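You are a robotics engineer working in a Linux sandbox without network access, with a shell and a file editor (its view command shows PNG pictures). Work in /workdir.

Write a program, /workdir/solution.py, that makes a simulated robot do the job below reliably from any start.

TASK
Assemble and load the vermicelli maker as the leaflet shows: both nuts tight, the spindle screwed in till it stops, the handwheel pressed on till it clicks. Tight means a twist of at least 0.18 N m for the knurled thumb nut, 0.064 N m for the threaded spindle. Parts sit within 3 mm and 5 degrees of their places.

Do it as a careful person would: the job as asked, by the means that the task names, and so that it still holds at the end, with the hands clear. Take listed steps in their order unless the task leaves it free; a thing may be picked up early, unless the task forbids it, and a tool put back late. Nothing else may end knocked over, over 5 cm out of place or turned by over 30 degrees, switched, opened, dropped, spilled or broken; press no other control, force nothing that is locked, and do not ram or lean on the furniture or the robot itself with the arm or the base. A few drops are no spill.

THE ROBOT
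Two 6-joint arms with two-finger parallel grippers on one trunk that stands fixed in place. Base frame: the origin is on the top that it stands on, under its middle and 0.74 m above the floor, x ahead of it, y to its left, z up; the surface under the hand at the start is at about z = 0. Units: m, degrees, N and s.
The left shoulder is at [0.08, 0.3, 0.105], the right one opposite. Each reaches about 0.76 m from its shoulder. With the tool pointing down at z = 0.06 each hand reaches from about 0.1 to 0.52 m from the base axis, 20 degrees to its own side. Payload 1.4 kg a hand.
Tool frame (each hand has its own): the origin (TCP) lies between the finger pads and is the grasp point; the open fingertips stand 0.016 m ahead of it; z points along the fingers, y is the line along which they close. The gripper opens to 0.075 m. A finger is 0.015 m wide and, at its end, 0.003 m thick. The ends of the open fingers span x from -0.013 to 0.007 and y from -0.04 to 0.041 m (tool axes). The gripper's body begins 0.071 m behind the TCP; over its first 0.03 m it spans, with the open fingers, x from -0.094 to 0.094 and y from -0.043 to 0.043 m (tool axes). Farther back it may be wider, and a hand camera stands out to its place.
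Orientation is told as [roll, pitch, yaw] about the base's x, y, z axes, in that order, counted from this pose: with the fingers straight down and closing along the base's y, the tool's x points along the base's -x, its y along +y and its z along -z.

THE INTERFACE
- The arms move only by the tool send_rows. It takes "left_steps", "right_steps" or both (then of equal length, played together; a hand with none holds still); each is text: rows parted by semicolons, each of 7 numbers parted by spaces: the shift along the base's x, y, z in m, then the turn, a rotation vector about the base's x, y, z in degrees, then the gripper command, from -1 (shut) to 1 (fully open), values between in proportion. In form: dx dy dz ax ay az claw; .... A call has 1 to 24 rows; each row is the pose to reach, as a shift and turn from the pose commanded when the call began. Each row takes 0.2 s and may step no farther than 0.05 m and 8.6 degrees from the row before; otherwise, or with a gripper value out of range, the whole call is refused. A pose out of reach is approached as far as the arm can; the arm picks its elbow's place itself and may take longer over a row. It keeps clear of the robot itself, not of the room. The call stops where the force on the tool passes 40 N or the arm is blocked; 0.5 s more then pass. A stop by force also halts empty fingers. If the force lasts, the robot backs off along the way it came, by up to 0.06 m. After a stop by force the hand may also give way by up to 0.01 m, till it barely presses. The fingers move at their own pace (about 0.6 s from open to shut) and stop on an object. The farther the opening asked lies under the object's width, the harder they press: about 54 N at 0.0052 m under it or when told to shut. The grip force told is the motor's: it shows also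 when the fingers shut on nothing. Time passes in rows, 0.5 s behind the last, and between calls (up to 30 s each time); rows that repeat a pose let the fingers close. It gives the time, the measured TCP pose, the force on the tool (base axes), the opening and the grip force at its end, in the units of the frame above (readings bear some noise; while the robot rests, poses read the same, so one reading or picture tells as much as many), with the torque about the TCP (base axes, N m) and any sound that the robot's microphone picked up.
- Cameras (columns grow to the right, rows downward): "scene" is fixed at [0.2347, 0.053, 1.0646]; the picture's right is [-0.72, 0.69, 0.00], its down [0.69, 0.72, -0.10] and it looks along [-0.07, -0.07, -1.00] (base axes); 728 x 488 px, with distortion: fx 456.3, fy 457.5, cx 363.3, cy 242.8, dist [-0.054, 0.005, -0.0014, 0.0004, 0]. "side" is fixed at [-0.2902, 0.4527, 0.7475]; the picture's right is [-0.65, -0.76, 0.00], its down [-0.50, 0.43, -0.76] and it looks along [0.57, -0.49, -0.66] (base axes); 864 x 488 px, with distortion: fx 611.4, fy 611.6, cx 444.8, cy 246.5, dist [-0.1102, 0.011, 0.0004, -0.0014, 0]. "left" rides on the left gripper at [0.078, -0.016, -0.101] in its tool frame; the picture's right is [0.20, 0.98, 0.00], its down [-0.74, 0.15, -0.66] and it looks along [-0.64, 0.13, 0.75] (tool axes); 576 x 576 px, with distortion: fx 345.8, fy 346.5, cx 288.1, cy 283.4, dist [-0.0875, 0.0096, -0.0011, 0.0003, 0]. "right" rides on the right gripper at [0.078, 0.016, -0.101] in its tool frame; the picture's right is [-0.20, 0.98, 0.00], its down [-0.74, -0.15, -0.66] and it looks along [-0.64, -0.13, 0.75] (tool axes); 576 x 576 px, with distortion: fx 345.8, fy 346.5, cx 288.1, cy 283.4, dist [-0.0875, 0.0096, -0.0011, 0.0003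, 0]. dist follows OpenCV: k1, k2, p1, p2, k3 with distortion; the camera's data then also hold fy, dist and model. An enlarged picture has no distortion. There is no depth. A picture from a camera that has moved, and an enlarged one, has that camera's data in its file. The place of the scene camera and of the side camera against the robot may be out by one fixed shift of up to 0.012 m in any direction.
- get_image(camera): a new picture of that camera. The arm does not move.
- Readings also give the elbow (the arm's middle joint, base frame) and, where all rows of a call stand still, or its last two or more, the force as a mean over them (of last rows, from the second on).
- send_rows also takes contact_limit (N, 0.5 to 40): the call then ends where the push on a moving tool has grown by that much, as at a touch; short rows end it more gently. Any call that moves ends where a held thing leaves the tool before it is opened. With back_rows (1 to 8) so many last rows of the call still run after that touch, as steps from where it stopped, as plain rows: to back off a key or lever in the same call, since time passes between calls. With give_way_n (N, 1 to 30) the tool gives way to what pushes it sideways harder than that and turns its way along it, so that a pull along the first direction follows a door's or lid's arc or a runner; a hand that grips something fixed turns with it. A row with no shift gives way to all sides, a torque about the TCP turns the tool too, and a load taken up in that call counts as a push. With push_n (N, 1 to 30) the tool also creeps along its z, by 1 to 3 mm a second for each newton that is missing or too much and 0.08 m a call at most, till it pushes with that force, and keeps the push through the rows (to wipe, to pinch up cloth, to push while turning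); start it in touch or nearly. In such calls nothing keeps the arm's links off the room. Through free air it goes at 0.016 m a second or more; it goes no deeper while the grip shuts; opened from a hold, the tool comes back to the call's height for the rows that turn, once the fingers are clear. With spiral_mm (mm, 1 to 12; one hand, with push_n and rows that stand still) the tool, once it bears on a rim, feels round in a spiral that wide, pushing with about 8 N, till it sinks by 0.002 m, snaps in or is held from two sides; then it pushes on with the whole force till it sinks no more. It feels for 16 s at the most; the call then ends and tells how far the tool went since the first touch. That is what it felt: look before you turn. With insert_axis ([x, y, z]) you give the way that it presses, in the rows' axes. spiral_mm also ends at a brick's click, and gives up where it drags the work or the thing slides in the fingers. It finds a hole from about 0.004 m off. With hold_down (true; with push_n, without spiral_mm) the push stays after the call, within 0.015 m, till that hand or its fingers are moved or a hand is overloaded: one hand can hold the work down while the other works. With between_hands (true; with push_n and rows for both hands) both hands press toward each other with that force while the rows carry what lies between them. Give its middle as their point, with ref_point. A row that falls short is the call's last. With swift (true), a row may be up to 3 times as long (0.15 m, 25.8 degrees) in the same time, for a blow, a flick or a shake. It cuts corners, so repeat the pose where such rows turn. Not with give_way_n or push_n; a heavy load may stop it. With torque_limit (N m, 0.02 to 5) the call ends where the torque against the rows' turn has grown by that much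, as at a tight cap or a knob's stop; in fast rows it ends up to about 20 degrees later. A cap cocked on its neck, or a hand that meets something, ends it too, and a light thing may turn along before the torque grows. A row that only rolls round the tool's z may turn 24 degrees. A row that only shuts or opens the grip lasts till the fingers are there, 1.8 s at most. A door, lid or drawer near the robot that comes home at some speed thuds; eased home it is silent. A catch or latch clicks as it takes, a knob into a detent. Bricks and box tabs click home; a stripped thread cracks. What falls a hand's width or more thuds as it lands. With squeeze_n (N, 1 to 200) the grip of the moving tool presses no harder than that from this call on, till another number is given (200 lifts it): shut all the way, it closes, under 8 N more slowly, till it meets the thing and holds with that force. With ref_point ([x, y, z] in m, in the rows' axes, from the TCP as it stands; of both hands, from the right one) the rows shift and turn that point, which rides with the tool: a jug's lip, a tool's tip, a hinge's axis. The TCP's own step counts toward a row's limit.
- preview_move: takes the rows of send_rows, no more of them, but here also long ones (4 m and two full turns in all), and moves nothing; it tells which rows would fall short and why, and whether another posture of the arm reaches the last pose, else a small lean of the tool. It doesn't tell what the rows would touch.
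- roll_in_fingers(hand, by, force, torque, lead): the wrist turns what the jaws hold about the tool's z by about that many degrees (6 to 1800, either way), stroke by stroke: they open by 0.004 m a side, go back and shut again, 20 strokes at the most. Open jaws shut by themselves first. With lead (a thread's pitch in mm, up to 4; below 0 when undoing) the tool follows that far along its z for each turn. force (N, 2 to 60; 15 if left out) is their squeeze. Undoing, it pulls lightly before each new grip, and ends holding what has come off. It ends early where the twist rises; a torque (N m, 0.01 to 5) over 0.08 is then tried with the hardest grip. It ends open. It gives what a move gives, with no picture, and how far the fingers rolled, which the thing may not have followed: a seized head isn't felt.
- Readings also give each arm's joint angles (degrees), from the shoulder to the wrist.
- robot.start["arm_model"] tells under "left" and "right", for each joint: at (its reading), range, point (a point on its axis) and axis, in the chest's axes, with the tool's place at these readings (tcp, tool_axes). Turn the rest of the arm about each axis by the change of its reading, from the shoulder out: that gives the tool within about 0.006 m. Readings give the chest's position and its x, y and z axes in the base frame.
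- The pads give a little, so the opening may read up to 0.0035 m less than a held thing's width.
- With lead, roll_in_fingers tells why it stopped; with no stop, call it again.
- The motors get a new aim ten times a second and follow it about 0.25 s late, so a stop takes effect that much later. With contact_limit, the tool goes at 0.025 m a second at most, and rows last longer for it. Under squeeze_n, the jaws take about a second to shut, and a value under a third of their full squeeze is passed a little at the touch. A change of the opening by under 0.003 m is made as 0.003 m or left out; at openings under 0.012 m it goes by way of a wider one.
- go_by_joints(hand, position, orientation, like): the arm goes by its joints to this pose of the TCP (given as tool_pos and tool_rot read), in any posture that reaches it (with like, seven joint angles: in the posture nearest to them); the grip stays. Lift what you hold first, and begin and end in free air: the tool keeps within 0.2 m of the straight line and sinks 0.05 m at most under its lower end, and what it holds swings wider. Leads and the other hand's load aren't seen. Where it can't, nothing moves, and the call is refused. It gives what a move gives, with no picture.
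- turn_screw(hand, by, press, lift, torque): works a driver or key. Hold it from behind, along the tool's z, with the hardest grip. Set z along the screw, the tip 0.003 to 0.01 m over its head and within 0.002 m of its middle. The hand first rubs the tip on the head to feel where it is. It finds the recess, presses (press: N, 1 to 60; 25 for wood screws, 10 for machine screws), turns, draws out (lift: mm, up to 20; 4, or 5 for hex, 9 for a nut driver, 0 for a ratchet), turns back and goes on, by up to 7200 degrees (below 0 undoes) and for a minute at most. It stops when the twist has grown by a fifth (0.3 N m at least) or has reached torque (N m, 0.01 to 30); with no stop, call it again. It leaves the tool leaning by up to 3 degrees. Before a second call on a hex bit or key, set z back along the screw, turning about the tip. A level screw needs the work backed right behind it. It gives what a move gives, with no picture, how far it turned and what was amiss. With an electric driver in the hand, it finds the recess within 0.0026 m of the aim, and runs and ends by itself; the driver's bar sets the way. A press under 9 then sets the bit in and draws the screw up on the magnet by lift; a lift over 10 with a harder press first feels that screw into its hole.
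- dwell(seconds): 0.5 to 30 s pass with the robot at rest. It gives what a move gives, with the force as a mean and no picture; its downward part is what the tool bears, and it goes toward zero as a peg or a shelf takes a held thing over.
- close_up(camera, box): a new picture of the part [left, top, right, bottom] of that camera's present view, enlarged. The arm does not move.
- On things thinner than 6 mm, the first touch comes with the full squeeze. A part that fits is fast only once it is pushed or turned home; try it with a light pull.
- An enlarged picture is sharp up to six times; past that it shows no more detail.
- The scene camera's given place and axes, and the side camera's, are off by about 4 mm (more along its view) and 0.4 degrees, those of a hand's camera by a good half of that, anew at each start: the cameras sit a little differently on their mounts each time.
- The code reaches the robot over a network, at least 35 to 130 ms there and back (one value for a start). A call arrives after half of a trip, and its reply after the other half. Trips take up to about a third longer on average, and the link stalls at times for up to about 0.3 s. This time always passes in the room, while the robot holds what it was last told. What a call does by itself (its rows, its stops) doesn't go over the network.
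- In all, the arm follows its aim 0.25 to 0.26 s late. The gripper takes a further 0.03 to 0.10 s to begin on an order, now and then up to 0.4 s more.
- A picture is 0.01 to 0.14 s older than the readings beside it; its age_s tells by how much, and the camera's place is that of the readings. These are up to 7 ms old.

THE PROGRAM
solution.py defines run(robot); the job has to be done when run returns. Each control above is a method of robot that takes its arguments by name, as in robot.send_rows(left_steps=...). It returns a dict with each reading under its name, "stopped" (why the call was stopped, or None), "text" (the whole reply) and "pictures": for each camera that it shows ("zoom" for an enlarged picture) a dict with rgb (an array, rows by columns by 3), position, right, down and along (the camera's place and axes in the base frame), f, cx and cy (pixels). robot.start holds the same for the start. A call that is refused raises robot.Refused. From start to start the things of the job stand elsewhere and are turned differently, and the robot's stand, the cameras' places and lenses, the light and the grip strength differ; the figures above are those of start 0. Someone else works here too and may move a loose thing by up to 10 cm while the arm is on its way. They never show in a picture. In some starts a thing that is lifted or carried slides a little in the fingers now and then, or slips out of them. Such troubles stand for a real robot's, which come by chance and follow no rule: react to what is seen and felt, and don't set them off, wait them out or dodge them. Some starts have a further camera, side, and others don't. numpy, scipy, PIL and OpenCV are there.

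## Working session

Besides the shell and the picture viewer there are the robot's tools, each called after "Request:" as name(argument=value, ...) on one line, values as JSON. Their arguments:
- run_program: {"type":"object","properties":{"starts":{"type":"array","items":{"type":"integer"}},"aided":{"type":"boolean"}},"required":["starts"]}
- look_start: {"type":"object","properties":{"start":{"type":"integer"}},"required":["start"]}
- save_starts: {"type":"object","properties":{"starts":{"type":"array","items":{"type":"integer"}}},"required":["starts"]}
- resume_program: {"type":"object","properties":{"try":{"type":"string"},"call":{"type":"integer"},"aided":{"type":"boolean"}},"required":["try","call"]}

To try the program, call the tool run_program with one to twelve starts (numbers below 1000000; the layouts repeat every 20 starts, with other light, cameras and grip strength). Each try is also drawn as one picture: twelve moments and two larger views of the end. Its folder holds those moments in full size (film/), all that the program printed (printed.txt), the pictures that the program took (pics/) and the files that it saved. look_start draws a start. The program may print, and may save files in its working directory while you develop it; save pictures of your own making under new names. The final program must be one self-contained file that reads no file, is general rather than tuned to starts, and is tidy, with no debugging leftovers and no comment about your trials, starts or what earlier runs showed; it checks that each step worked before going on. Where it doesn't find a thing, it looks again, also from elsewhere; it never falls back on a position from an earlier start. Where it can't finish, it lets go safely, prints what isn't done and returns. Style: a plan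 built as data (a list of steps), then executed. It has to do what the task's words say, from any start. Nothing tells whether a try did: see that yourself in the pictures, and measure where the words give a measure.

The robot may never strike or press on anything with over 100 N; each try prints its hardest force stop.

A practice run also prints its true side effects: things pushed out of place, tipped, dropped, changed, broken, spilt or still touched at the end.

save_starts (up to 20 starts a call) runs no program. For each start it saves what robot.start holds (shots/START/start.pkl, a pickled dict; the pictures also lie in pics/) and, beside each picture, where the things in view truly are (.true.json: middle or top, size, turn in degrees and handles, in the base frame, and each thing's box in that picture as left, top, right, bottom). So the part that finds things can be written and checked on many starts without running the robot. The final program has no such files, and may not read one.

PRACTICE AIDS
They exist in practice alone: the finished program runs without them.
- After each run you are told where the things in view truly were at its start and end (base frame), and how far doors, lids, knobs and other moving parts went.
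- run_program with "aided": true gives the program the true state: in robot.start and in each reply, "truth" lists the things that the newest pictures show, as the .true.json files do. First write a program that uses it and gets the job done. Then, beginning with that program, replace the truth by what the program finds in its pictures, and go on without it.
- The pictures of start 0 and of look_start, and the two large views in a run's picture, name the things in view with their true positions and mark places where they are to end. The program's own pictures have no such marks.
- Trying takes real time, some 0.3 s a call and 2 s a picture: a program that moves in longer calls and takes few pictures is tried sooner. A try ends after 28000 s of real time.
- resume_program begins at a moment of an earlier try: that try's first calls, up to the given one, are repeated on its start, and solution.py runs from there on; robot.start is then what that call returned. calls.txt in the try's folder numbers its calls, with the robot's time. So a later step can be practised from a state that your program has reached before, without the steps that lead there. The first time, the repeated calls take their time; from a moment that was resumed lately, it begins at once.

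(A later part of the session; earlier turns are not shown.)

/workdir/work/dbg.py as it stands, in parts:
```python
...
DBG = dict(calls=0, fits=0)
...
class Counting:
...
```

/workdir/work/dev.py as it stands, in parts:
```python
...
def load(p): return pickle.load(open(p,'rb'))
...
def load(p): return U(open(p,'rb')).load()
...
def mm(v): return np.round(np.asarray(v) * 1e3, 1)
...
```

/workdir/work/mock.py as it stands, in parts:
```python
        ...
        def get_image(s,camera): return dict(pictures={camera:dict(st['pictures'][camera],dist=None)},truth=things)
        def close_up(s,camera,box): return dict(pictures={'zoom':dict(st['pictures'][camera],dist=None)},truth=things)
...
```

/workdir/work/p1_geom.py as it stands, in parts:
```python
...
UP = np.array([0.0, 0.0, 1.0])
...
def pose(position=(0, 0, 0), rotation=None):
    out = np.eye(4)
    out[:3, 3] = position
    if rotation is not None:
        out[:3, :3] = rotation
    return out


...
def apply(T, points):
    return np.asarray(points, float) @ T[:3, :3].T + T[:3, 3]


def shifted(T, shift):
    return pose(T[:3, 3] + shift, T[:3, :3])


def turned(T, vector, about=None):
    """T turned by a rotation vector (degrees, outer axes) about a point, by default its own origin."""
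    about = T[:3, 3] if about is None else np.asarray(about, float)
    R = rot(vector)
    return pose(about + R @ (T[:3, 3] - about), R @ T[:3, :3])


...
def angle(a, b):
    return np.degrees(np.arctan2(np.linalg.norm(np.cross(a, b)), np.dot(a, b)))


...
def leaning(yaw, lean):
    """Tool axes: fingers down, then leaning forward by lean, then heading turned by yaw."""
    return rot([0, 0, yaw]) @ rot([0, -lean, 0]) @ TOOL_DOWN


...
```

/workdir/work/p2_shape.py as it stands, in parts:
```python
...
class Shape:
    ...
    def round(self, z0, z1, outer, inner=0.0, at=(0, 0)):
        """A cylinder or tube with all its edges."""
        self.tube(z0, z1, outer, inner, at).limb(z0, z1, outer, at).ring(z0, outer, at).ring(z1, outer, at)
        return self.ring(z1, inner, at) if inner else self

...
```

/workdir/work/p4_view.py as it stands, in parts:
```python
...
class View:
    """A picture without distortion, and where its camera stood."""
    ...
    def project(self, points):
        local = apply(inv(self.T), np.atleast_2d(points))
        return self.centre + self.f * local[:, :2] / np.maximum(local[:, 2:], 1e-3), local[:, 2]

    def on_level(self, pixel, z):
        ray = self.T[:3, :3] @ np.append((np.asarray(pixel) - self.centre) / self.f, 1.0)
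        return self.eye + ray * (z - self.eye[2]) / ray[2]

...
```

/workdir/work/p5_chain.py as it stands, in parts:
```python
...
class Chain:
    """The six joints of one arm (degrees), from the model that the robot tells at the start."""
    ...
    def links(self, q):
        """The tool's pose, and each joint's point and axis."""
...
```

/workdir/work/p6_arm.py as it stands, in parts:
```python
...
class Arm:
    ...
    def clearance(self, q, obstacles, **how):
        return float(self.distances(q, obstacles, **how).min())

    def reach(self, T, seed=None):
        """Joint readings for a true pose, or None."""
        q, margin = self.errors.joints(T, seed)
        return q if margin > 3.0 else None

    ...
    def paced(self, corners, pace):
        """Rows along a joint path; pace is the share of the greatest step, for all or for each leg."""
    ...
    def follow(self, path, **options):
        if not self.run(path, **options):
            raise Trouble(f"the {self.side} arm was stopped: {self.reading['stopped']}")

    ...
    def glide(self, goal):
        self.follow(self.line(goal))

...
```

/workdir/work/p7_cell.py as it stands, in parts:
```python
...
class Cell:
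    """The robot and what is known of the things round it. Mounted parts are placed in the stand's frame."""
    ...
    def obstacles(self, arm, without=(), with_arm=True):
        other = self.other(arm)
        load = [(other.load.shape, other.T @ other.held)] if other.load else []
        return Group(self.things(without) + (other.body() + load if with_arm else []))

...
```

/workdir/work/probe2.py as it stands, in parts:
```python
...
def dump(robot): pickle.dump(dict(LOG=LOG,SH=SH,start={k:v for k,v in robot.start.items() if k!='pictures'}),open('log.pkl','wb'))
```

```bash
cd /workdir/work && for f in m_nut.py m_sp.py m_a.py m_b.py dev.py dbg.py main1.py mock.py ed.py build.sh sheet.py; do echo "#### $f"; cat $f; done
```

```text
#### m_nut.py
def tr(n):
    t=DBG['truth']; t=t['things'] if isinstance(t,dict) else t
    return [(x['centre'],x['yaw']) for x in t if x['name'].endswith(n) and x['centre'][2]>.07]
def tell(w,tag):
    arm=w.arm; T=inv(w.cell.stand)@arm.T@arm.held
    log(tag,'foot',mm(T[:3,3]-w.centre),'spin',round(heading(T[:3,0]),1),'F',arm.reading[arm.side+'_ft_force'],'M',arm.reading[arm.side+'_moment'],'gap',mm(arm.gap),arm.reading[arm.side+'_grasp_force'],tr(w.kind),tr('stand'))
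def spin_of(w): return heading((inv(w.cell.stand)@w.arm.T@w.arm.held)[:3,0])
def twist(w,tau):
    arm=w.arm; c=arm.chain.bearing(arm.q,np.zeros(3),np.zeros(3),-tau*UP)
    arm.ease(list(np.linspace(arm.aim,c,4)[1:]),1.0); tell(w,f'twist {tau}')
@quiet
def run(robot):
    robot=Counting(robot); cell=restore(robot,'/workdir/runs/015_start6/end.pkl'); step=PLAN[5]
    for k in ('barrel','dough','piston'): del cell.mounted[k]
    w=Worker(cell,step); w.pick(); arm=w.arm; S=Strokes(w); log('strokes',S.first,S.last,angle(S.hold[:3,2],-UP))
    w.bring(S.arc((S.first,S.last),(.155,.155),30))
    w.lower(step.mouth-.004,1.0); tell(w,'lowered'); z=w.sight().T[2,3]
    if z>step.mouth-.0035: w.feel(.002,2.0); z=w.sight().T[2,3]
    arm.ease(arm.pressing([arm.q]*2,-2.0)); tell(w,'pull'); arm.ease([arm.q]*2,1.0)
    arm.grip(S.open); arm.load=None; s=S.last+np.clip(wrap(heading(-(inv(cell.stand)@arm.T)[:3,0])-S.last),0,S.first-S.last)
    arm.glide(S.tool(s,z)); arm.held=inv(S.hold); tell(w,'leaned')
    for k in range(22):
        z1=max(z-.00125*(S.first-S.last)/360,.151)
        back=S.arc((s,S.first),(z,z),16); fwd=S.arc((S.first,S.last),(z,z1),16)
        path=[back[0]]+back[1:]+[back[-1]]*2+fwd[1:]
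        arm.follow(path,openings=[S.open]*(len(back)+1)+[0.0]*len(fwd),swift=True,squeeze_n=10); s=S.last; z=z1
        cell.scene.zoom(around(apply(cell.stand,w.centre),.1)); tell(w,f'stroke {k} z {mm(z)}')
        if k%6==5:
            arm.load=w.part; z=w.sight().T[2,3]; arm.load=None; arm.held=inv(S.hold)
        if z<=.151 and abs(arm.reading[arm.side+'_moment'][2])>.12: break
    arm.grip(S.open); s=(S.first+S.last)/2; arm.follow(S.arc((S.last,s),(z,z),7)); arm.grip(0.0,squeeze_n=200); tell(w,'gripped')
    for tau in (.1,.2,.3,.3,0,-.1,-.2,0,.3,.4,.5,.6,.8,1.0,1.3,0):
        twist(w,tau); cell.scene.zoom(around(apply(cell.stand,w.centre),.1)); log('     ',tr('nut'),tr('stand'))
    save(cell,'end')
#### m_sp.py
def tr(n):
    t=DBG['truth']; t=t['things'] if isinstance(t,dict) else t
    return [(x['centre'],x['yaw']) for x in t if x['name'].endswith(n) and x['centre'][2]>.07]
def tell(w,tag):
    arm=w.arm; T=inv(w.cell.stand)@arm.T@arm.held
    log(tag,'foot',mm(T[:3,3]-w.centre),'spin',round(heading(T[:3,0]),1),'F',arm.reading[arm.side+'_ft_force'],'M',arm.reading[arm.side+'_moment'],'gap',mm(arm.gap),arm.reading[arm.side+'_grasp_force'],tr(w.kind),tr('stand'))
def spin_of(w): return heading((inv(w.cell.stand)@w.arm.T@w.arm.held)[:3,0])
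def twist(w,tau):
    arm=w.arm; c=arm.chain.bearing(arm.q,np.zeros(3),np.zeros(3),-tau*UP)
    arm.ease(list(np.linspace(arm.aim,c,4)[1:]),1.0); tell(w,f'twist {tau}')

def look(w): w.cell.scene.zoom(around(apply(w.cell.stand,w.centre),.1))
def tighten(w,S,z,tau):
    arm=w.arm; s=spin_of(w); s=S.last+wrap(s-S.last)
    ok=arm.run(S.arc((s,s-22),(z,z),1.0),torque_limit=tau); look(w); tell(w,f'limit {tau} {ok}')
@quiet
def run(robot):
    robot=Counting(robot); cell=restore(robot,'/workdir/runs/015_start6/end.pkl'); step=PLAN[7]
    for k in ('barrel','dough','piston'): del cell.mounted[k]
    w=Worker(cell,step); w.pick(); arm=w.arm; S=Strokes(w); log('strokes',S.first,S.last,angle(S.hold[:3,2],-UP))
    w.bring(S.arc((S.first,S.last),(.145,.145),30))
    w.lower(step.mouth-.005,1.0); tell(w,'lowered'); z=w.sight().T[2,3]
    w.feel(.002,2.0); z=w.sight().T[2,3]
    arm.ease(arm.pressing([arm.q]*2,-3.0)); tell(w,'pull'); arm.ease([arm.q]*2,1.0)
    arm.grip(S.open); arm.load=None; s=S.last+np.clip(wrap(heading(-(inv(cell.stand)@arm.T)[:3,0])-S.last),0,S.first-S.last)
    arm.glide(S.tool(s,z)); arm.held=inv(S.hold); tell(w,'leaned'); pitch=.003; last=None
    for k in range(30):
        z1=z-pitch*(S.first-S.last)/360
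        back=S.arc((s,S.first),(z,z),21); fwd=S.arc((S.first,S.last),(z,z1),21)
        path=[back[0]]+back[1:]+[back[-1]]*2+fwd[1:]
        arm.follow(path,openings=[S.open]*(len(back)+1)+[0.0]*len(fwd),swift=True,squeeze_n=8); s=S.last; z=z1
        look(w); tell(w,f'stroke {k} z {mm(z)}'); now=tr('spindle')
        z=now[0][0][2]-.047
        if k%6==1: arm.load=w.part; w.sight(); arm.load=None; arm.held=inv(S.hold)
        if last and abs(wrap(now[0][1]-last))<10: break
        last=now[0][1]
    arm.grip(S.open); s=S.first-10; arm.follow(S.arc((S.last,s),(z,z),7)); arm.grip(0.0,squeeze_n=200); tell(w,'gripped')
    for tau in (.06,.1,.15): tighten(w,S,z,tau); arm.ease([arm.q]*2,1.0)
    arm.load=w.part; w.sight(); w.let_go(); cell.mounted['spindle']=w.part; w.part.T=w.sight().T; save(cell,'spindle')
    step=PLAN[8]; step.mouth=w.part.T[2,3]+.094; step.place=(0,0,step.mouth-.014)
    w=Worker(cell,step); w.pick(); arm=w.arm; w.bring(); w.lower(step.mouth-.005,1.0); tell(w,'lowered'); w.sight()
    w.feel(.002,2.0); w.sight()
    for F in (5,10,15,20,27,35,45):
        goal=arm.line(w.tool_for(w.height),1,arm.q)[0]; c=arm.pressing([goal],F)[0]
        ok=arm.run(arm.trembling(list(np.linspace(arm.aim,c,8)[1:])+[c]*4,1.0,.6)); look(w); tell(w,f'press {F} {ok}')
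        if 'click' in arm.reading['text'] or not ok: break
    w.sight(); save(cell,'end')
#### m_a.py
@quiet
def run(robot):
    robot=Counting(robot); DBG['start']=robot.start; cell=Cell(robot)
    for a in cell.arms: log(a.side,'mount',mm(a.mount[:3,3]))
    raise_arms(cell); survey(cell)
    for a in cell.arms:
        cell.calibrate(a); log(a.side,a.errors.values.round(1)); cell.park(a)
    for step in PLAN[:5]:
        save(cell,'before_'+step.part.replace(' ','_')); log('STEP',step.part)
        w=Worker(cell,step); w.pick(); w.bring(); w.lay()
    save(cell,'end'); log('end')
#### m_b.py
def attempt(cell,step,action):
    save(cell,'before_'+step.part.replace(' ','_')); log('STEP',step.part)
    for k in range(4):
        w=Worker(cell,step)
        try:
            w.pick(); w.bring(); save(cell,'hover_'+step.part.replace(' ','_')); action(w); return w
        except Trouble as t:
            log('TROUBLE',t)
            if 'left the tool' not in str(t) and 'not where' not in str(t): raise
            w.arm.load=None; w.arm.grip(FULL_OPENING); survey(cell)
@quiet
def run(robot):
    robot=Counting(robot); cell=restore(robot,'/workdir/runs/010_start6/before_die.pkl')
    for step in PLAN[:5]: attempt(cell,step,Worker.lay)
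    save(cell,'end'); log('end')
#### dev.py
import glob,pickle,json,sys
for f in sorted(glob.glob('/workdir/work/p[0-9]_*.py')):
    exec(compile(open(f).read(),f,'exec'))
from sheet import sheet
np.set_printoptions(precision=4,suppress=True,linewidth=170)
def load(p): return pickle.load(open(p,'rb'))
def draw(view,items,blockers=(),img=None):
    im=view.rgb.copy() if img is None else img
    for k,(sh,T) in enumerate(items):
        o=Outline(sh,T,view,blockers,spacing=5)
        for u,v in o.pixels: cv2.circle(im,(int(u*16),int(v*16)),12,[(255,0,255),(0,255,255),(255,0,0),(0,255,0)][k%4],-1,cv2.LINE_AA,4)
    return im
def fit_dims(make,dims,free,items,iters=6,strides=(3,2,2,1,1,1),sig=2.0):
    """items: list of [T, views, prior, blockers]"""
    dims=dict(dims); d0=dict(dims)
    for it,stride in enumerate(strides):
        n=len(free); A=np.eye(n)/sig**2; b=-np.array([dims[k]-d0[k] for k in free])/sig**2
        sh=make(**dims); sc=[]
        for item in items:
            T,views,prior,bl=item
            F=fit(sh,T,views,prior,bl,coarse=stride); item[0]=T=F.T; sc.append(round(F.score,2))
            Js=[];offs=[];cl=[]
            for v in views:
                o=Outline(sh,T,v,bl)
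                if not len(o.pixels): continue
                off,c=o.match(4,float(stride))
                eye=apply(inv(T),v.eye); st=max(7*np.linalg.norm(eye)/v.f,0.0008)
                P0=sh.edges(eye,st)[0]; cols=[]
                for k in free:
                    for e in (1e-4,-1e-4):
                        P1=make(**{**dims,k:dims[k]+e}).edges(eye,st)[0]
                        if len(P1)==len(P0): break
                    dP=((P1-P0)/e)[o.index]@T[:3,:3].T
                    cols.append(np.sum(dP*o.jacobian[:,:3],1))
                Js.append(np.c_[np.array(cols).T,o.jacobian]); offs.append(off); cl.append(c)
            J=np.vstack(Js); off=np.hstack(offs); w=np.hstack(cl)/(1+(off/(2.5*stride))**2)**2/4
            Hh=J.T@(w[:,None]*J); g=J.T@(w*off); Hp=np.linalg.inv(Hh[n:,n:]+prior)
            A+=Hh[:n,:n]-Hh[:n,n:]@Hp@Hh[n:,:n]; b+=g[:n]-Hh[:n,n:]@Hp@g[n:]
        s=np.linalg.solve(A,b)
        for k,x in zip(free,s): dims[k]+=x
    sd=np.sqrt(np.diag(np.linalg.inv(A)))
    print({k:f'{dims[k]:.2f}+-{e:.2f}' for k,e in zip(free,sd)},sc)
    return dims
class U(pickle.Unpickler):
    def find_class(s,m,n):
        if n in globals() and (m.startswith('<run') or m=='__main__'): return globals()[n]
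        return super().find_class(m,n)
def load(p): return U(open(p,'rb')).load()
def views_of(D):
    out=[]
    for v in D['views']:
        T=v['T']; out.append(View(dict(rgb=cv2.imdecode(v['rgb'],1),f=v['f'],cx=v['centre'][0],cy=v['centre'][1]),T))
    return out
def mm(v): return np.round(np.asarray(v) * 1e3, 1)
def dd(a, b): return np.round(difference(a, b) * [1e3, 1e3, 1e3, 1, 1, 1], 1)
def show(pattern,path='a.png',cols=3,w=450,last=12):
    fs=sorted(glob.glob(pattern))[-last:]
    sheet([cv2.imread(f)[:,:,::-1] for f in fs],path,cols,w,[f.split('/')[-1][:-4] for f in fs])
def log(*a): print(*a)
def keep(*a,**k): pass
DBG={}
exec(open('/workdir/work/main1.py').read())
def offline(path):
    D=load(path)
    class R:
        start=D['start']
        def dwell(s,**k): return s.start
    return restore(R(),path)
#### dbg.py


# ================================================================ development only
import pickle, time, os, sys
np.set_printoptions(precision=4, suppress=True, linewidth=200)
DBG = dict(calls=0, fits=0)
def mm(v): return np.round(np.asarray(v) * 1e3, 1)
def dd(a, b): return np.round(difference(a, b) * [1e3, 1e3, 1e3, 1, 1, 1], 1)
def log(*a): print(f"[{DBG['calls']} {DBG.get('clock',0):.0f}s]", *a, flush=True)
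class Counting:
    def __init__(s, robot): s._r = robot; s.start = robot.start; s.Refused = robot.Refused
    def __getattr__(s, name):
        f = getattr(s._r, name)
        def call(**k):
            DBG['calls'] += 1; t0 = time.time(); r = f(**k); DBG['wall ' + name] = DBG.get('wall ' + name, 0) + time.time() - t0; DBG['n ' + name] = DBG.get('n ' + name, 0) + 1; DBG['clock'] = r.get('clock', DBG.get('clock', 0)); DBG['truth'] = r.get('truth', DBG.get('truth'))
            if name == 'send_rows':
                extra = [l for l in r['text'].split('\n') if l and not l.startswith(('clock', 'left_', 'right_', 'chest', 'left joints', 'right joints'))]
                if extra: log('  robot:', ' | '.join(extra)[:400])
            return r
        return call
def keep(tag, shape, T, views, blockers=(), **more):
    os.makedirs('fits', exist_ok=True); DBG['fits'] += 1
    for k, v in enumerate(views):
        im = v.rgb.copy()
        for u, w in Outline(shape, T, v, blockers, spacing=6).pixels: cv2.circle(im, (int(u * 16), int(w * 16)), 12, (255, 0, 255), -1, cv2.LINE_AA, 4)
        cv2.imwrite(f"fits/{DBG['calls']:04d}_{DBG['fits']:03d}_{tag}_{k}.jpg", im[:, :, ::-1])
    pickle.dump(dict(tag=tag, T=T, views=[dict(rgb=cv2.imencode('.png', v.rgb)[1], T=v.T, f=v.f, centre=v.centre) for v in views], blockers=list(blockers), shape=shape, **more), open(f"fits/{DBG['calls']:04d}_{DBG['fits']:03d}_{tag}.pkl", 'wb'))
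#### main1.py
def save(cell, name):
    pickle.dump(dict(stand=cell.stand, mounted={k:(t.name,t.T) for k,t in cell.mounted.items()}, loose={k:(t.name,t.T) for k,t in cell.loose.items()},
        fixed={k:(t.name,t.T,t.shape.__dict__) for k,t in cell.fixed.items()}, scene=cell.scene.T, calls=DBG['calls'],
        arms=[dict(values=a.errors.values, mount=a.mount, aim=a.aim, opening=a.opening, held=a.held, load=a.load and a.load.name, seen=a.eye.stand) for a in cell.arms], start=DBG['start']), open(name+'.pkl','wb'))
def restore(robot, path):
    D=pickle.load(open(path,'rb')); now=robot.start; robot.start=DBG['start']=D['start']; cell=Cell(robot); DBG['calls']=D['calls']
    mk=lambda n,T: Thing(n,SHAPES[n.split()[-1]],T)
    cell.stand=D['stand']; cell.mounted={k:mk(*v) for k,v in D['mounted'].items()}; cell.loose={k:mk(*v) for k,v in D['loose'].items()}; cell.scene.T=D['scene']
    for k,(n,T,d) in D['fixed'].items(): s=Shape(); s.__dict__.update(d); cell.fixed[k]=Thing(n,s,T)
    for a,d in zip(cell.arms,D['arms']):
        a.errors=Errors(a.chain,d['values']); a.mount,a.aim,a.opening,a.held,a.eye.stand=d['mount'],d['aim'],d['opening'],d['held'],d['seen']; a.load=d['load'] and mk(d['load'],np.eye(4))
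    cell.note(robot.dwell(seconds=.5))
    return cell
def quiet(f):
    def run(robot):
        sys.stdout=open('log.txt','w')
        try: f(robot)
        except Exception:
            import traceback; traceback.print_exc(file=sys.stdout); print(traceback.format_exc()[-300:],file=sys.__stdout__)
        finally: print({k: round(v) for k, v in DBG.items() if k[:2] in ('n ', 'wa')}, 'cpu', round(time.process_time())); sys.stdout.flush(); sys.stdout=sys.__stdout__
    return run
#### mock.py
"""Kinematic stand-in for smoke tests: python3 mock.py START (uses ../solution.py)."""
import sys,pickle,json,glob,os,time,numpy as np
def main(start):
    os.makedirs('/tmp/mock',exist_ok=True); os.chdir('/tmp/mock')
    G={'__name__':'__main__'}; exec(compile(open('/workdir/solution.py').read(),'solution.py','exec'),G)
    globals().update({k:G[k] for k in 'pose rot rotvec turned shifted Rotation TOOL_DOWN Fit difference UP'.split()})
    st=pickle.load(open(f'/workdir/shots/{start}/start.pkl','rb')); things={}
    for f in glob.glob(f'/workdir/shots/{start}/pics/*.true.json'):
        for t in json.load(open(f))['things']: things[t['name'],tuple(t['centre'])]=t
    things=list(things.values())
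    class R:
        class Refused(Exception): pass
        def __init__(s):
            s.start=st; s.r={k:v for k,v in st.items() if k!='pictures'}; s.t=0
            s.T={h:pose(st[h+'_tool_pos'],Rotation.from_euler('xyz',st[h+'_tool_rot'],degrees=True).as_matrix()@TOOL_DOWN) for h in('left','right')}
            s.ch={h:G['Chain'](st,h) for h in s.T}
        def send_rows(s,**k):
            for h in s.T:
                if h+'_steps' not in k: continue
                rows=np.array([r.split() for r in k[h+'_steps'].split(';')],float); assert len(rows)<=24 and abs(rows[:,6]).max()<=1.00001
                T0=P=s.T[h]
                for r in rows:
                    T=turned(shifted(T0,r[:3]),r[3:6]); d=difference(T,P); P=T; s.t+=.2
                    assert np.linalg.norm(d[:3])<=.05 and np.linalg.norm(d[3:])<=8.6,d
                s.T[h]=T; s.r[h+'_tool_pos']=list(T[:3,3]); s.r[h+'_tool_rot']=list(Rotation.from_matrix(T[:3,:3]@TOOL_DOWN).as_euler('xyz',degrees=True))
                q=s.ch[h].solve(T)[0]; s.r[h+'_joint angles']=[q[0],q[1],0,*q[2:]]
                w=sys._getframe(); width=0
                while w:
                    if type(w.f_locals.get('self')).__name__=='Worker': width=w.f_locals['self'].grip.width
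                    w=w.f_back
                s.r[h+'_finger_gap']=max((rows[-1,6]+1)/2*.075,width)
            s.t+=.5; return dict(s.r,text='',stopped=None,clock=s.t)
        def dwell(s,**k): return dict(s.r,text='',stopped=None)
        def get_image(s,camera): return dict(pictures={camera:dict(st['pictures'][camera],dist=None)},truth=things)
        def close_up(s,camera,box): return dict(pictures={'zoom':dict(st['pictures'][camera],dist=None)},truth=things)
    G['fit']=lambda shape,guess,*a,**k: Fit(guess,.9,100,np.eye(6))
    G['keep']=lambda *a,**k: None
    def identify(kind,view,point,blockers):
        t=min(things,key=lambda t:np.linalg.norm(np.array(t['centre'])-point)+(not t['name'].endswith(kind))); sh=G['SHAPES'][kind]
        b=min((b for b in things if b['name'] in('barrel board','spindle board')),key=lambda b:np.linalg.norm(np.array(b['centre'])-point)); o=(point-b['centre'])[:2]/[.13,.1125]
        out=np.array([np.sign(o[0]),0,0]) if abs(o[0])>abs(o[1]) else np.array([0,np.sign(o[1]),0])
        Rm=rot([0,0,t['yaw']-90]) if kind=='crossbar' else rot([0,0,t['yaw']])@rot([0,90,0]) if t['tilt']>80 else rot(np.cross(UP,out)*t['tilt'])
        return Fit(pose(point-Rm@((sh.low+sh.high)/2),Rm),.9,100,None)
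    G['identify']=identify
    r=R(); t=time.time(); G['run'](r); print('sim time',round(r.t),'cpu',round(time.time()-t))
if __name__=='__main__': main(int(sys.argv[1]))
#### ed.py
def sub(f,a,b,n=1):
    s=open(f).read(); assert s.count(a)>=1,(f,a); open(f,'w').write(s.replace(a,b,n))
def cut(f,a,b,new):
    s=open(f).read(); i=s.index(a); j=s.index(b,i+1) if b else len(s); open(f,'w').write(s[:i]+new+s[j:])
#### build.sh
#!/bin/bash
# build.sh <main file>: development build
cd /workdir/work
cat p[0-9]_*.py dbg.py main1.py "$1" | sed 's/, blockers=list(blockers), shape=shape//' > ../solution.py
python3 -m py_compile ../solution.py && echo built
#### sheet.py
import cv2,numpy as np
def sheet(ims,path,cols=3,w=576,labels=None):
    out=[]
    for k,i in enumerate(ims):
        i=np.ascontiguousarray(i[:,:,::-1]); h=int(i.shape[0]*w/i.shape[1]); i=cv2.resize(i,(w,h),interpolation=cv2.INTER_AREA)
        if labels: cv2.putText(i,str(labels[k]),(5,20),0,.6,(0,0,255),2)
        out.append(i)
    H=max(i.shape[0] for i in out)
    out=[np.pad(i,((0,H-i.shape[0]),(0,0),(0,0))) for i in out]
    while len(out)%cols: out.append(np.zeros_like(out[0]))
    cv2.imwrite(path,np.vstack([np.hstack(out[k:k+cols]) for k in range(0,len(out),cols)]))
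```

```bash
cd /workdir/work && ls ../runs ../runs/022* ../shots | head -80; cat > t_sc.py <<'E'
from dev import *
for s in range(20):
    st=pickle.load(open(f'/workdir/shots/{s}/start.pkl','rb')); p=st['pictures']['scene']; v=View(p)
    c=[v.on_level(px,0)[:2] for px in ((0,0),(v.size[0],0),v.size,(0,v.size[1]))]
    print(s,np.round(p['position'],2),np.round(p['along'],2),np.round(p['right'],2),v.size,round(v.f),'side' in st['pictures'],np.round(c,2).tolist())
E
python3 t_sc.py
```

```text
../runs:
002_start0
003_start0
004_start6
005_start13
005_start2
005_start6
006_start13
007_start13
008_start0
009_start6
010_start6
011_start6
012_start6
013_start6
014_start6
015_start6
016_start6
017_start6
018_start6
019_start6
020_start6
021_start6
022_start6

../runs/022_start6:
calls.txt
film
film.png
fits
log.txt
pics
printed.txt
solution.py
spindle.pkl

../shots:
0
1
10
11
12
13
14
15
16
17
18
19
2
3
4
5
6
7
8
9
0 [0.23 0.05 1.06] [-0.07 -0.07 -1.  ] [-0.72  0.69  0.  ] [728 488] 456 True [[0.4, -1.08], [-0.9, 0.16], [-0.05, 0.94], [1.13, -0.18]]
1 [ 0.03 -0.02  1.05] [ 0.24 -0.02 -0.97] [-0.09 -1.    0.  ] [728 488] 615 True [[0.85, 0.62], [0.72, -0.8], [-0.15, -0.59], [-0.05, 0.57]]
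2 [0.07 0.21 1.03] [ 0.21 -0.27 -0.94] [-0.79 -0.62  0.  ] [728 488] 567 True [[1.33, -0.05], [0.01, -1.08], [-0.44, -0.12], [0.52, 0.62]]
3 [0.26 0.1  1.02] [ 0.02 -0.15 -0.99] [-0.99 -0.15  0.  ] [728 488] 481 True [[1.2, -0.49], [-0.47, -0.74], [-0.51, 0.33], [0.93, 0.54]]
4 [0.23 0.11 1.04] [ 0.03 -0.15 -0.99] [-0.98 -0.21  0.  ] [728 488] 560 True [[1.09, -0.39], [-0.35, -0.69], [-0.45, 0.24], [0.8, 0.51]]
5 [0.31 0.11 1.05] [-0.02 -0.19 -0.98] [-0.99  0.11  0.  ] [728 488] 442 True [[1.19, -0.87], [-0.77, -0.65], [-0.44, 0.53], [1.13, 0.36]]
6 [0.42 0.09 1.  ] [-0.31 -0.15 -0.94] [-0.44  0.9   0.  ] [728 488] 530 True [[-0.08, -1.14], [-0.85, 0.44], [0.22, 0.68], [0.77, -0.44]]
7 [ 0.21 -0.01  1.1 ] [ 0.06 -0.02 -1.  ] [-0.39 -0.92  0.  ] [728 488] 532 True [[1.05, 0.48], [0.45, -0.95], [-0.47, -0.52], [0.1, 0.83]]
8 [ 0.14 -0.15  0.99] [ 0.17  0.26 -0.95] [ 0.84 -0.55  0.  ] [728 488] 414 True [[-0.19, 1.41], [1.71, 0.16], [0.67, -0.76], [-0.62, 0.08]]
9 [0.63 0.24 1.34] [-0.26 -0.11 -0.96] [-0.4   0.92  0.  ] [728 488] 615 True [[0.04, -1.04], [-0.71, 0.68], [0.45, 0.97], [1.04, -0.39]]
10 [0.38 0.07 1.09] [-0.05 -0.16 -0.99] [-0.95  0.32  0.  ] [728 488] 615 True [[0.83, -0.78], [-0.5, -0.33], [-0.13, 0.49], [1.04, 0.09]]
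11 [0.1  0.11 1.04] [ 0.14 -0.15 -0.98] [-0.74 -0.68  0.  ] [728 488] 437 True [[1.45, 0.13], [-0.03, -1.24], [-0.71, -0.19], [0.46, 0.89]]
12 [0.02 0.2  1.  ] [ 0.21 -0.22 -0.95] [-0.71 -0.71  0.  ] [728 488] 434 True [[1.53, 0.2], [0.01, -1.31], [-0.66, -0.17], [0.4, 0.87]]
13 [-0.11  0.05  1.33] [ 0.31 -0.03 -0.95] [-0.09 -1.    0.  ] [728 488] 615 True [[1.07, 0.89], [0.89, -1.0], [-0.27, -0.67], [-0.13, 0.79]]
14 [ 0.07 -0.01  1.02] [ 0.23 -0.05 -0.97] [-0.19 -0.98  0.  ] [728 488] 615 True [[0.9, 0.53], [0.64, -0.82], [-0.19, -0.54], [0.03, 0.58]]
15 [0.13 0.03 1.  ] [ 0.16 -0.02 -0.99] [-0.13 -0.99  0.  ] [728 488] 542 True [[0.88, 0.67], [0.69, -0.79], [-0.22, -0.56], [-0.05, 0.69]]
16 [0.12 0.02 1.06] [ 0.18  0.05 -0.98] [ 0.28 -0.96  0.  ] [728 488] 615 True [[0.58, 0.87], [0.97, -0.45], [0.1, -0.61], [-0.23, 0.53]]
17 [0.11 0.22 1.  ] [ 0.2  -0.24 -0.95] [-0.77 -0.64  0.  ] [728 488] 522 True [[1.37, 0.05], [0.03, -1.06], [-0.47, -0.09], [0.52, 0.72]]
18 [-0.02 -0.01  1.01] [ 0.27  0.   -0.96] [ 0.01 -1.    0.  ] [728 488] 603 True [[0.75, 0.71], [0.77, -0.72], [-0.13, -0.58], [-0.14, 0.56]]
19 [-0.03 -0.09  1.03] [ 0.31  0.17 -0.94] [ 0.48 -0.88  0.  ] [728 488] 583 True [[0.44, 1.09], [1.21, -0.34], [0.22, -0.63], [-0.35, 0.42]]
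```

View /workdir/work/m0.png

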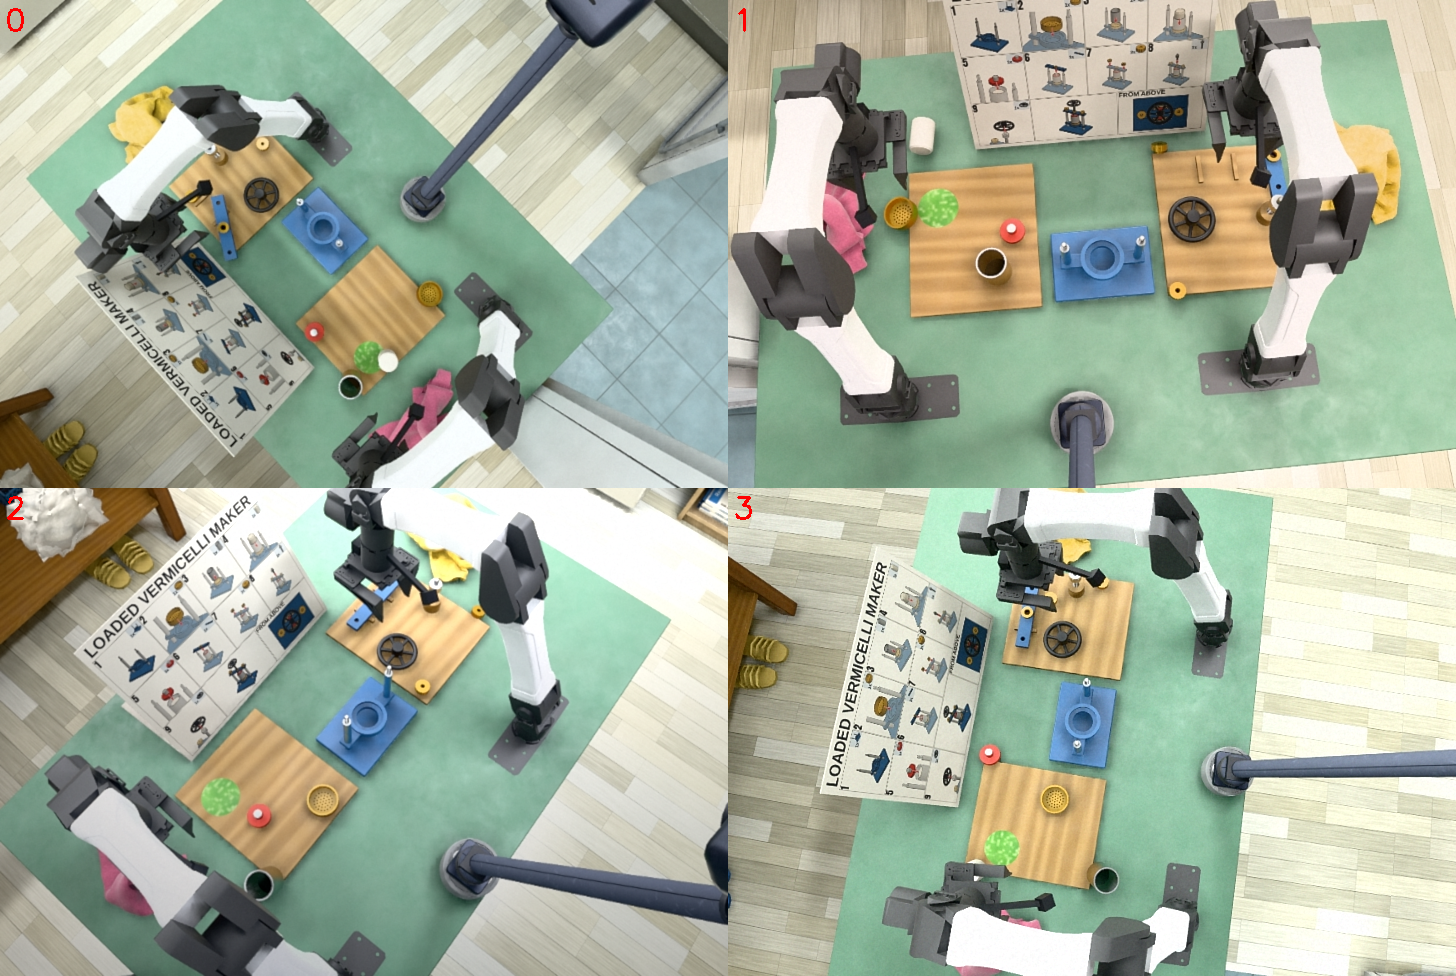

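```bash
cd /workdir/work && cat > t_tuck.py <<'E'
from dev import *
st=pickle.load(open('/workdir/shots/0/start.pkl','rb'))
c=Chain(st,'left'); print(c.low,c.high,c.rest,c.axes.round(2).tolist()); c=Chain(st,'right'); print(c.low,c.high)
cell=Cell(type('R',(),{'start':st})())
a=cell.arms[0]
for q in ([0,-65,120,80,90,0],[0,-60,110,80,90,0],[0,-55,110,80,90,0],[0,-50,115,80,90,0],[25,-55,110,80,90,0]):
    q=np.array(q,float); T,p,_=a.chain.links(q); print(q,T[:3,3].round(2),p[2:5].round(2).tolist(),'lean',round(angle(T[:3,2],-UP)),'clear',mm(a.clearance(q,cell.obstacles(a))),'cam',apply(T,a.mount[:3,3]).round(2))
print(a.reach(pose([0.2, .3, 0.25], leaning(0, 32))))
E
python3 t_tuck.py; head -c 1500 ../shots/1/pics/*scene.true.json; tail -5 ../runs/022_start6/log.txt | cut -c1-300
```

```text
[-148.  -88.    2.  -88.    2. -118.] [173. 118. 175.  88. 178. 118.] [ 0.56 25.43 76.09 79.32 89.4   0.49] [[0.0, 0.0, -1.0], [0.01, 1.0, 0.0], [0.01, 1.0, 0.0], [0.01, 1.0, 0.0], [1.0, -0.01, -0.01], [0.01, 0.01, 1.0]]
[-148.  -88.    2.  -88.    2. -118.] [173. 118. 175.  88. 178. 118.]
[  0. -65. 120.  80.  90.   0.] [0.15 0.3  0.21] [[-0.16, 0.3, 0.22], [0.01, 0.3, 0.41], [0.09, 0.3, 0.38]] lean 45 clear 13.6 cam [0.02 0.28 0.22]
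[  0. -60. 110.  80.  90.   0.] [0.16 0.3  0.25] [[-0.15, 0.3, 0.24], [0.0, 0.3, 0.44], [0.08, 0.3, 0.42]] lean 50 clear 40.0 cam [0.03 0.28 0.26]
[  0. -55. 110.  80.  90.   0.] [0.17 0.3  0.25] [[-0.14, 0.3, 0.26], [0.03, 0.3, 0.45], [0.11, 0.3, 0.42]] lean 45 clear 40.0 cam [0.04 0.28 0.26]
[  0. -50. 115.  80.  90.   0.] [0.18 0.3  0.21] [[-0.12, 0.3, 0.27], [0.07, 0.3, 0.43], [0.15, 0.3, 0.39]] lean 35 clear 27.1 cam [0.05 0.28 0.25]
[ 25. -55. 110.  80.  90.   0.] [0.16 0.25 0.25] [[-0.12, 0.38, 0.26], [0.03, 0.31, 0.45], [0.11, 0.28, 0.42]] lean 45 clear 40.0 cam [0.04 0.29 0.26]
[  0.1498 -37.8379 101.1749  84.6599  90.0838   0.1329]
{"time_s": 0.0, "things": [{"name": "brass noodle die", "centre": [0.378, 0.289, 0.015], "size": [0.057, 0.057, 0.018], "yaw": 175.0, "tilt": 12, "foot_top_z": [-0.001, 0.03], "box": [156, 196, 190, 230]}, {"name": "press barrel", "centre": [0.262, 0.125, 0.042], "size": [0.05, 0.05, 0.068], "yaw": -164.0, "tilt": 0, "foot_top_z": [0.008, 0.076], "box": [248, 248, 284, 285]}, {"name": "roll of rice dough", "centre": [0.519, 0.248, 0.021], "size": [0.042, 0.042, 0.058], "yaw": 83.0, "tilt": 90, "foot_top_z": [-0.007, 0.049], "box": [181, 117, 208, 155]}, {"name": "press piston", "centre": [0.33, 0.095, 0.02], "size": [0.043, 0.043, 0.023], "yaw": -175.0, "tilt": 0, "foot_top_z": [0.008, 0.031], "box": [272, 219, 297, 244]}, {"name": "press crossbar", "centre": [0.427, -0.376, 0.016], "size": [0.15, 0.028, 0.016], "yaw": -178.0, "tilt": 0, "foot_top_z": [0.008, 0.024], "box": [536, 148, 559, 198]}, {"name": "knurled thumb nut", "centre": [0.2, -0.177, 0.016], "size": [0.028, 0.028, 0.016], "yaw": -38.0, "tilt": 0, "foot_top_z": [0.008, 0.024], "box": [441, 282, 458, 300]}, {"name": "knurled thumb nut", "centre": [0.462, -0.177, 0.012],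 "size": [0.028, 0.028, 0.016], "yaw": 146.0, "tilt": 52, "foot_top_z": [-0.007, 0.031], "box": [423, 141, 440, 154]}, {"name": "threaded spindle", "centre": [0.32, -0.35, 0.055], "size": [0.026, 0.026, 0.094], "yaw": -90.0, "tilt": 0, "foot_top_z": [0.008, 0.102], "box": [539, 195, 555, 214]}, {"name": "press handwheel", "centre": [0.324, -0.218,    ~~~~~~~~~~~~~^^^^^^^
  File "solution.py", line 1189, in see_part
    raise Trouble(f"the {self.kind} is not where it was")
<run_path>.Trouble: the handwheel is not where it was
{'wall dwell': 2, 'n dwell': 1, 'wall send_rows': 448, 'n send_rows': 60, 'wall close_up': 43, 'n close_up': 51} cpu 12
```

```bash
cd /workdir/work && cat > m_sv.py <<'E'
def tiles(cell, tag):
    eye=cell.scene; size=eye.first.size; out=[]
    grid=np.array([(x,y,0) for x in np.linspace(.03,.62,12) for y in np.linspace(-.52,.56,20)]); px=eye.first.project(grid)[0]
    for i in range(3):
        for j in range(3):
            lo=size*np.array([i,j])/3; hi=lo+size/3
            if np.all((px>lo)&(px<hi),axis=1).any():
                lo=np.clip(lo-size/30,0,size-size*.4)
                p=cell.robot.close_up(camera='scene',box=[int(v) for v in (*lo,*(lo+size*.4))])['pictures']['zoom']; out.append(p)
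    whole={n:cell.robot.get_image(camera=n) for n in ('scene','left','right')}
    pack=lambda p: dict(p,rgb=cv2.imencode('.png',np.ascontiguousarray(p['rgb']))[1])
    pickle.dump(dict(tiles=[pack(p) for p in out],whole={n:pack(r['pictures'][n]) for n,r in whole.items()},truth=[r.get('truth') for r in whole.values()],reading={k:v for k,v in cell.arms[0].reading.items() if k!='pictures'},start={**cell.robot.start,'pictures':{n:pack(p) for n,p in cell.robot.start['pictures'].items()}}),open(tag+'.pkl','wb'))
@quiet
def run(robot):
    robot=Counting(robot); DBG['start']=robot.start; cell=Cell(robot)
    for a in cell.arms:
        a.glide(turned(shifted(a.T,[0,0,.07]),[0,-20,0]))
        a.follow(a.paced([a.aim,np.array([0,-60,110,80,90,0.])],.9))
    tiles(cell,'tuck')
E
./build.sh m_sv.py
```

```text
built
```

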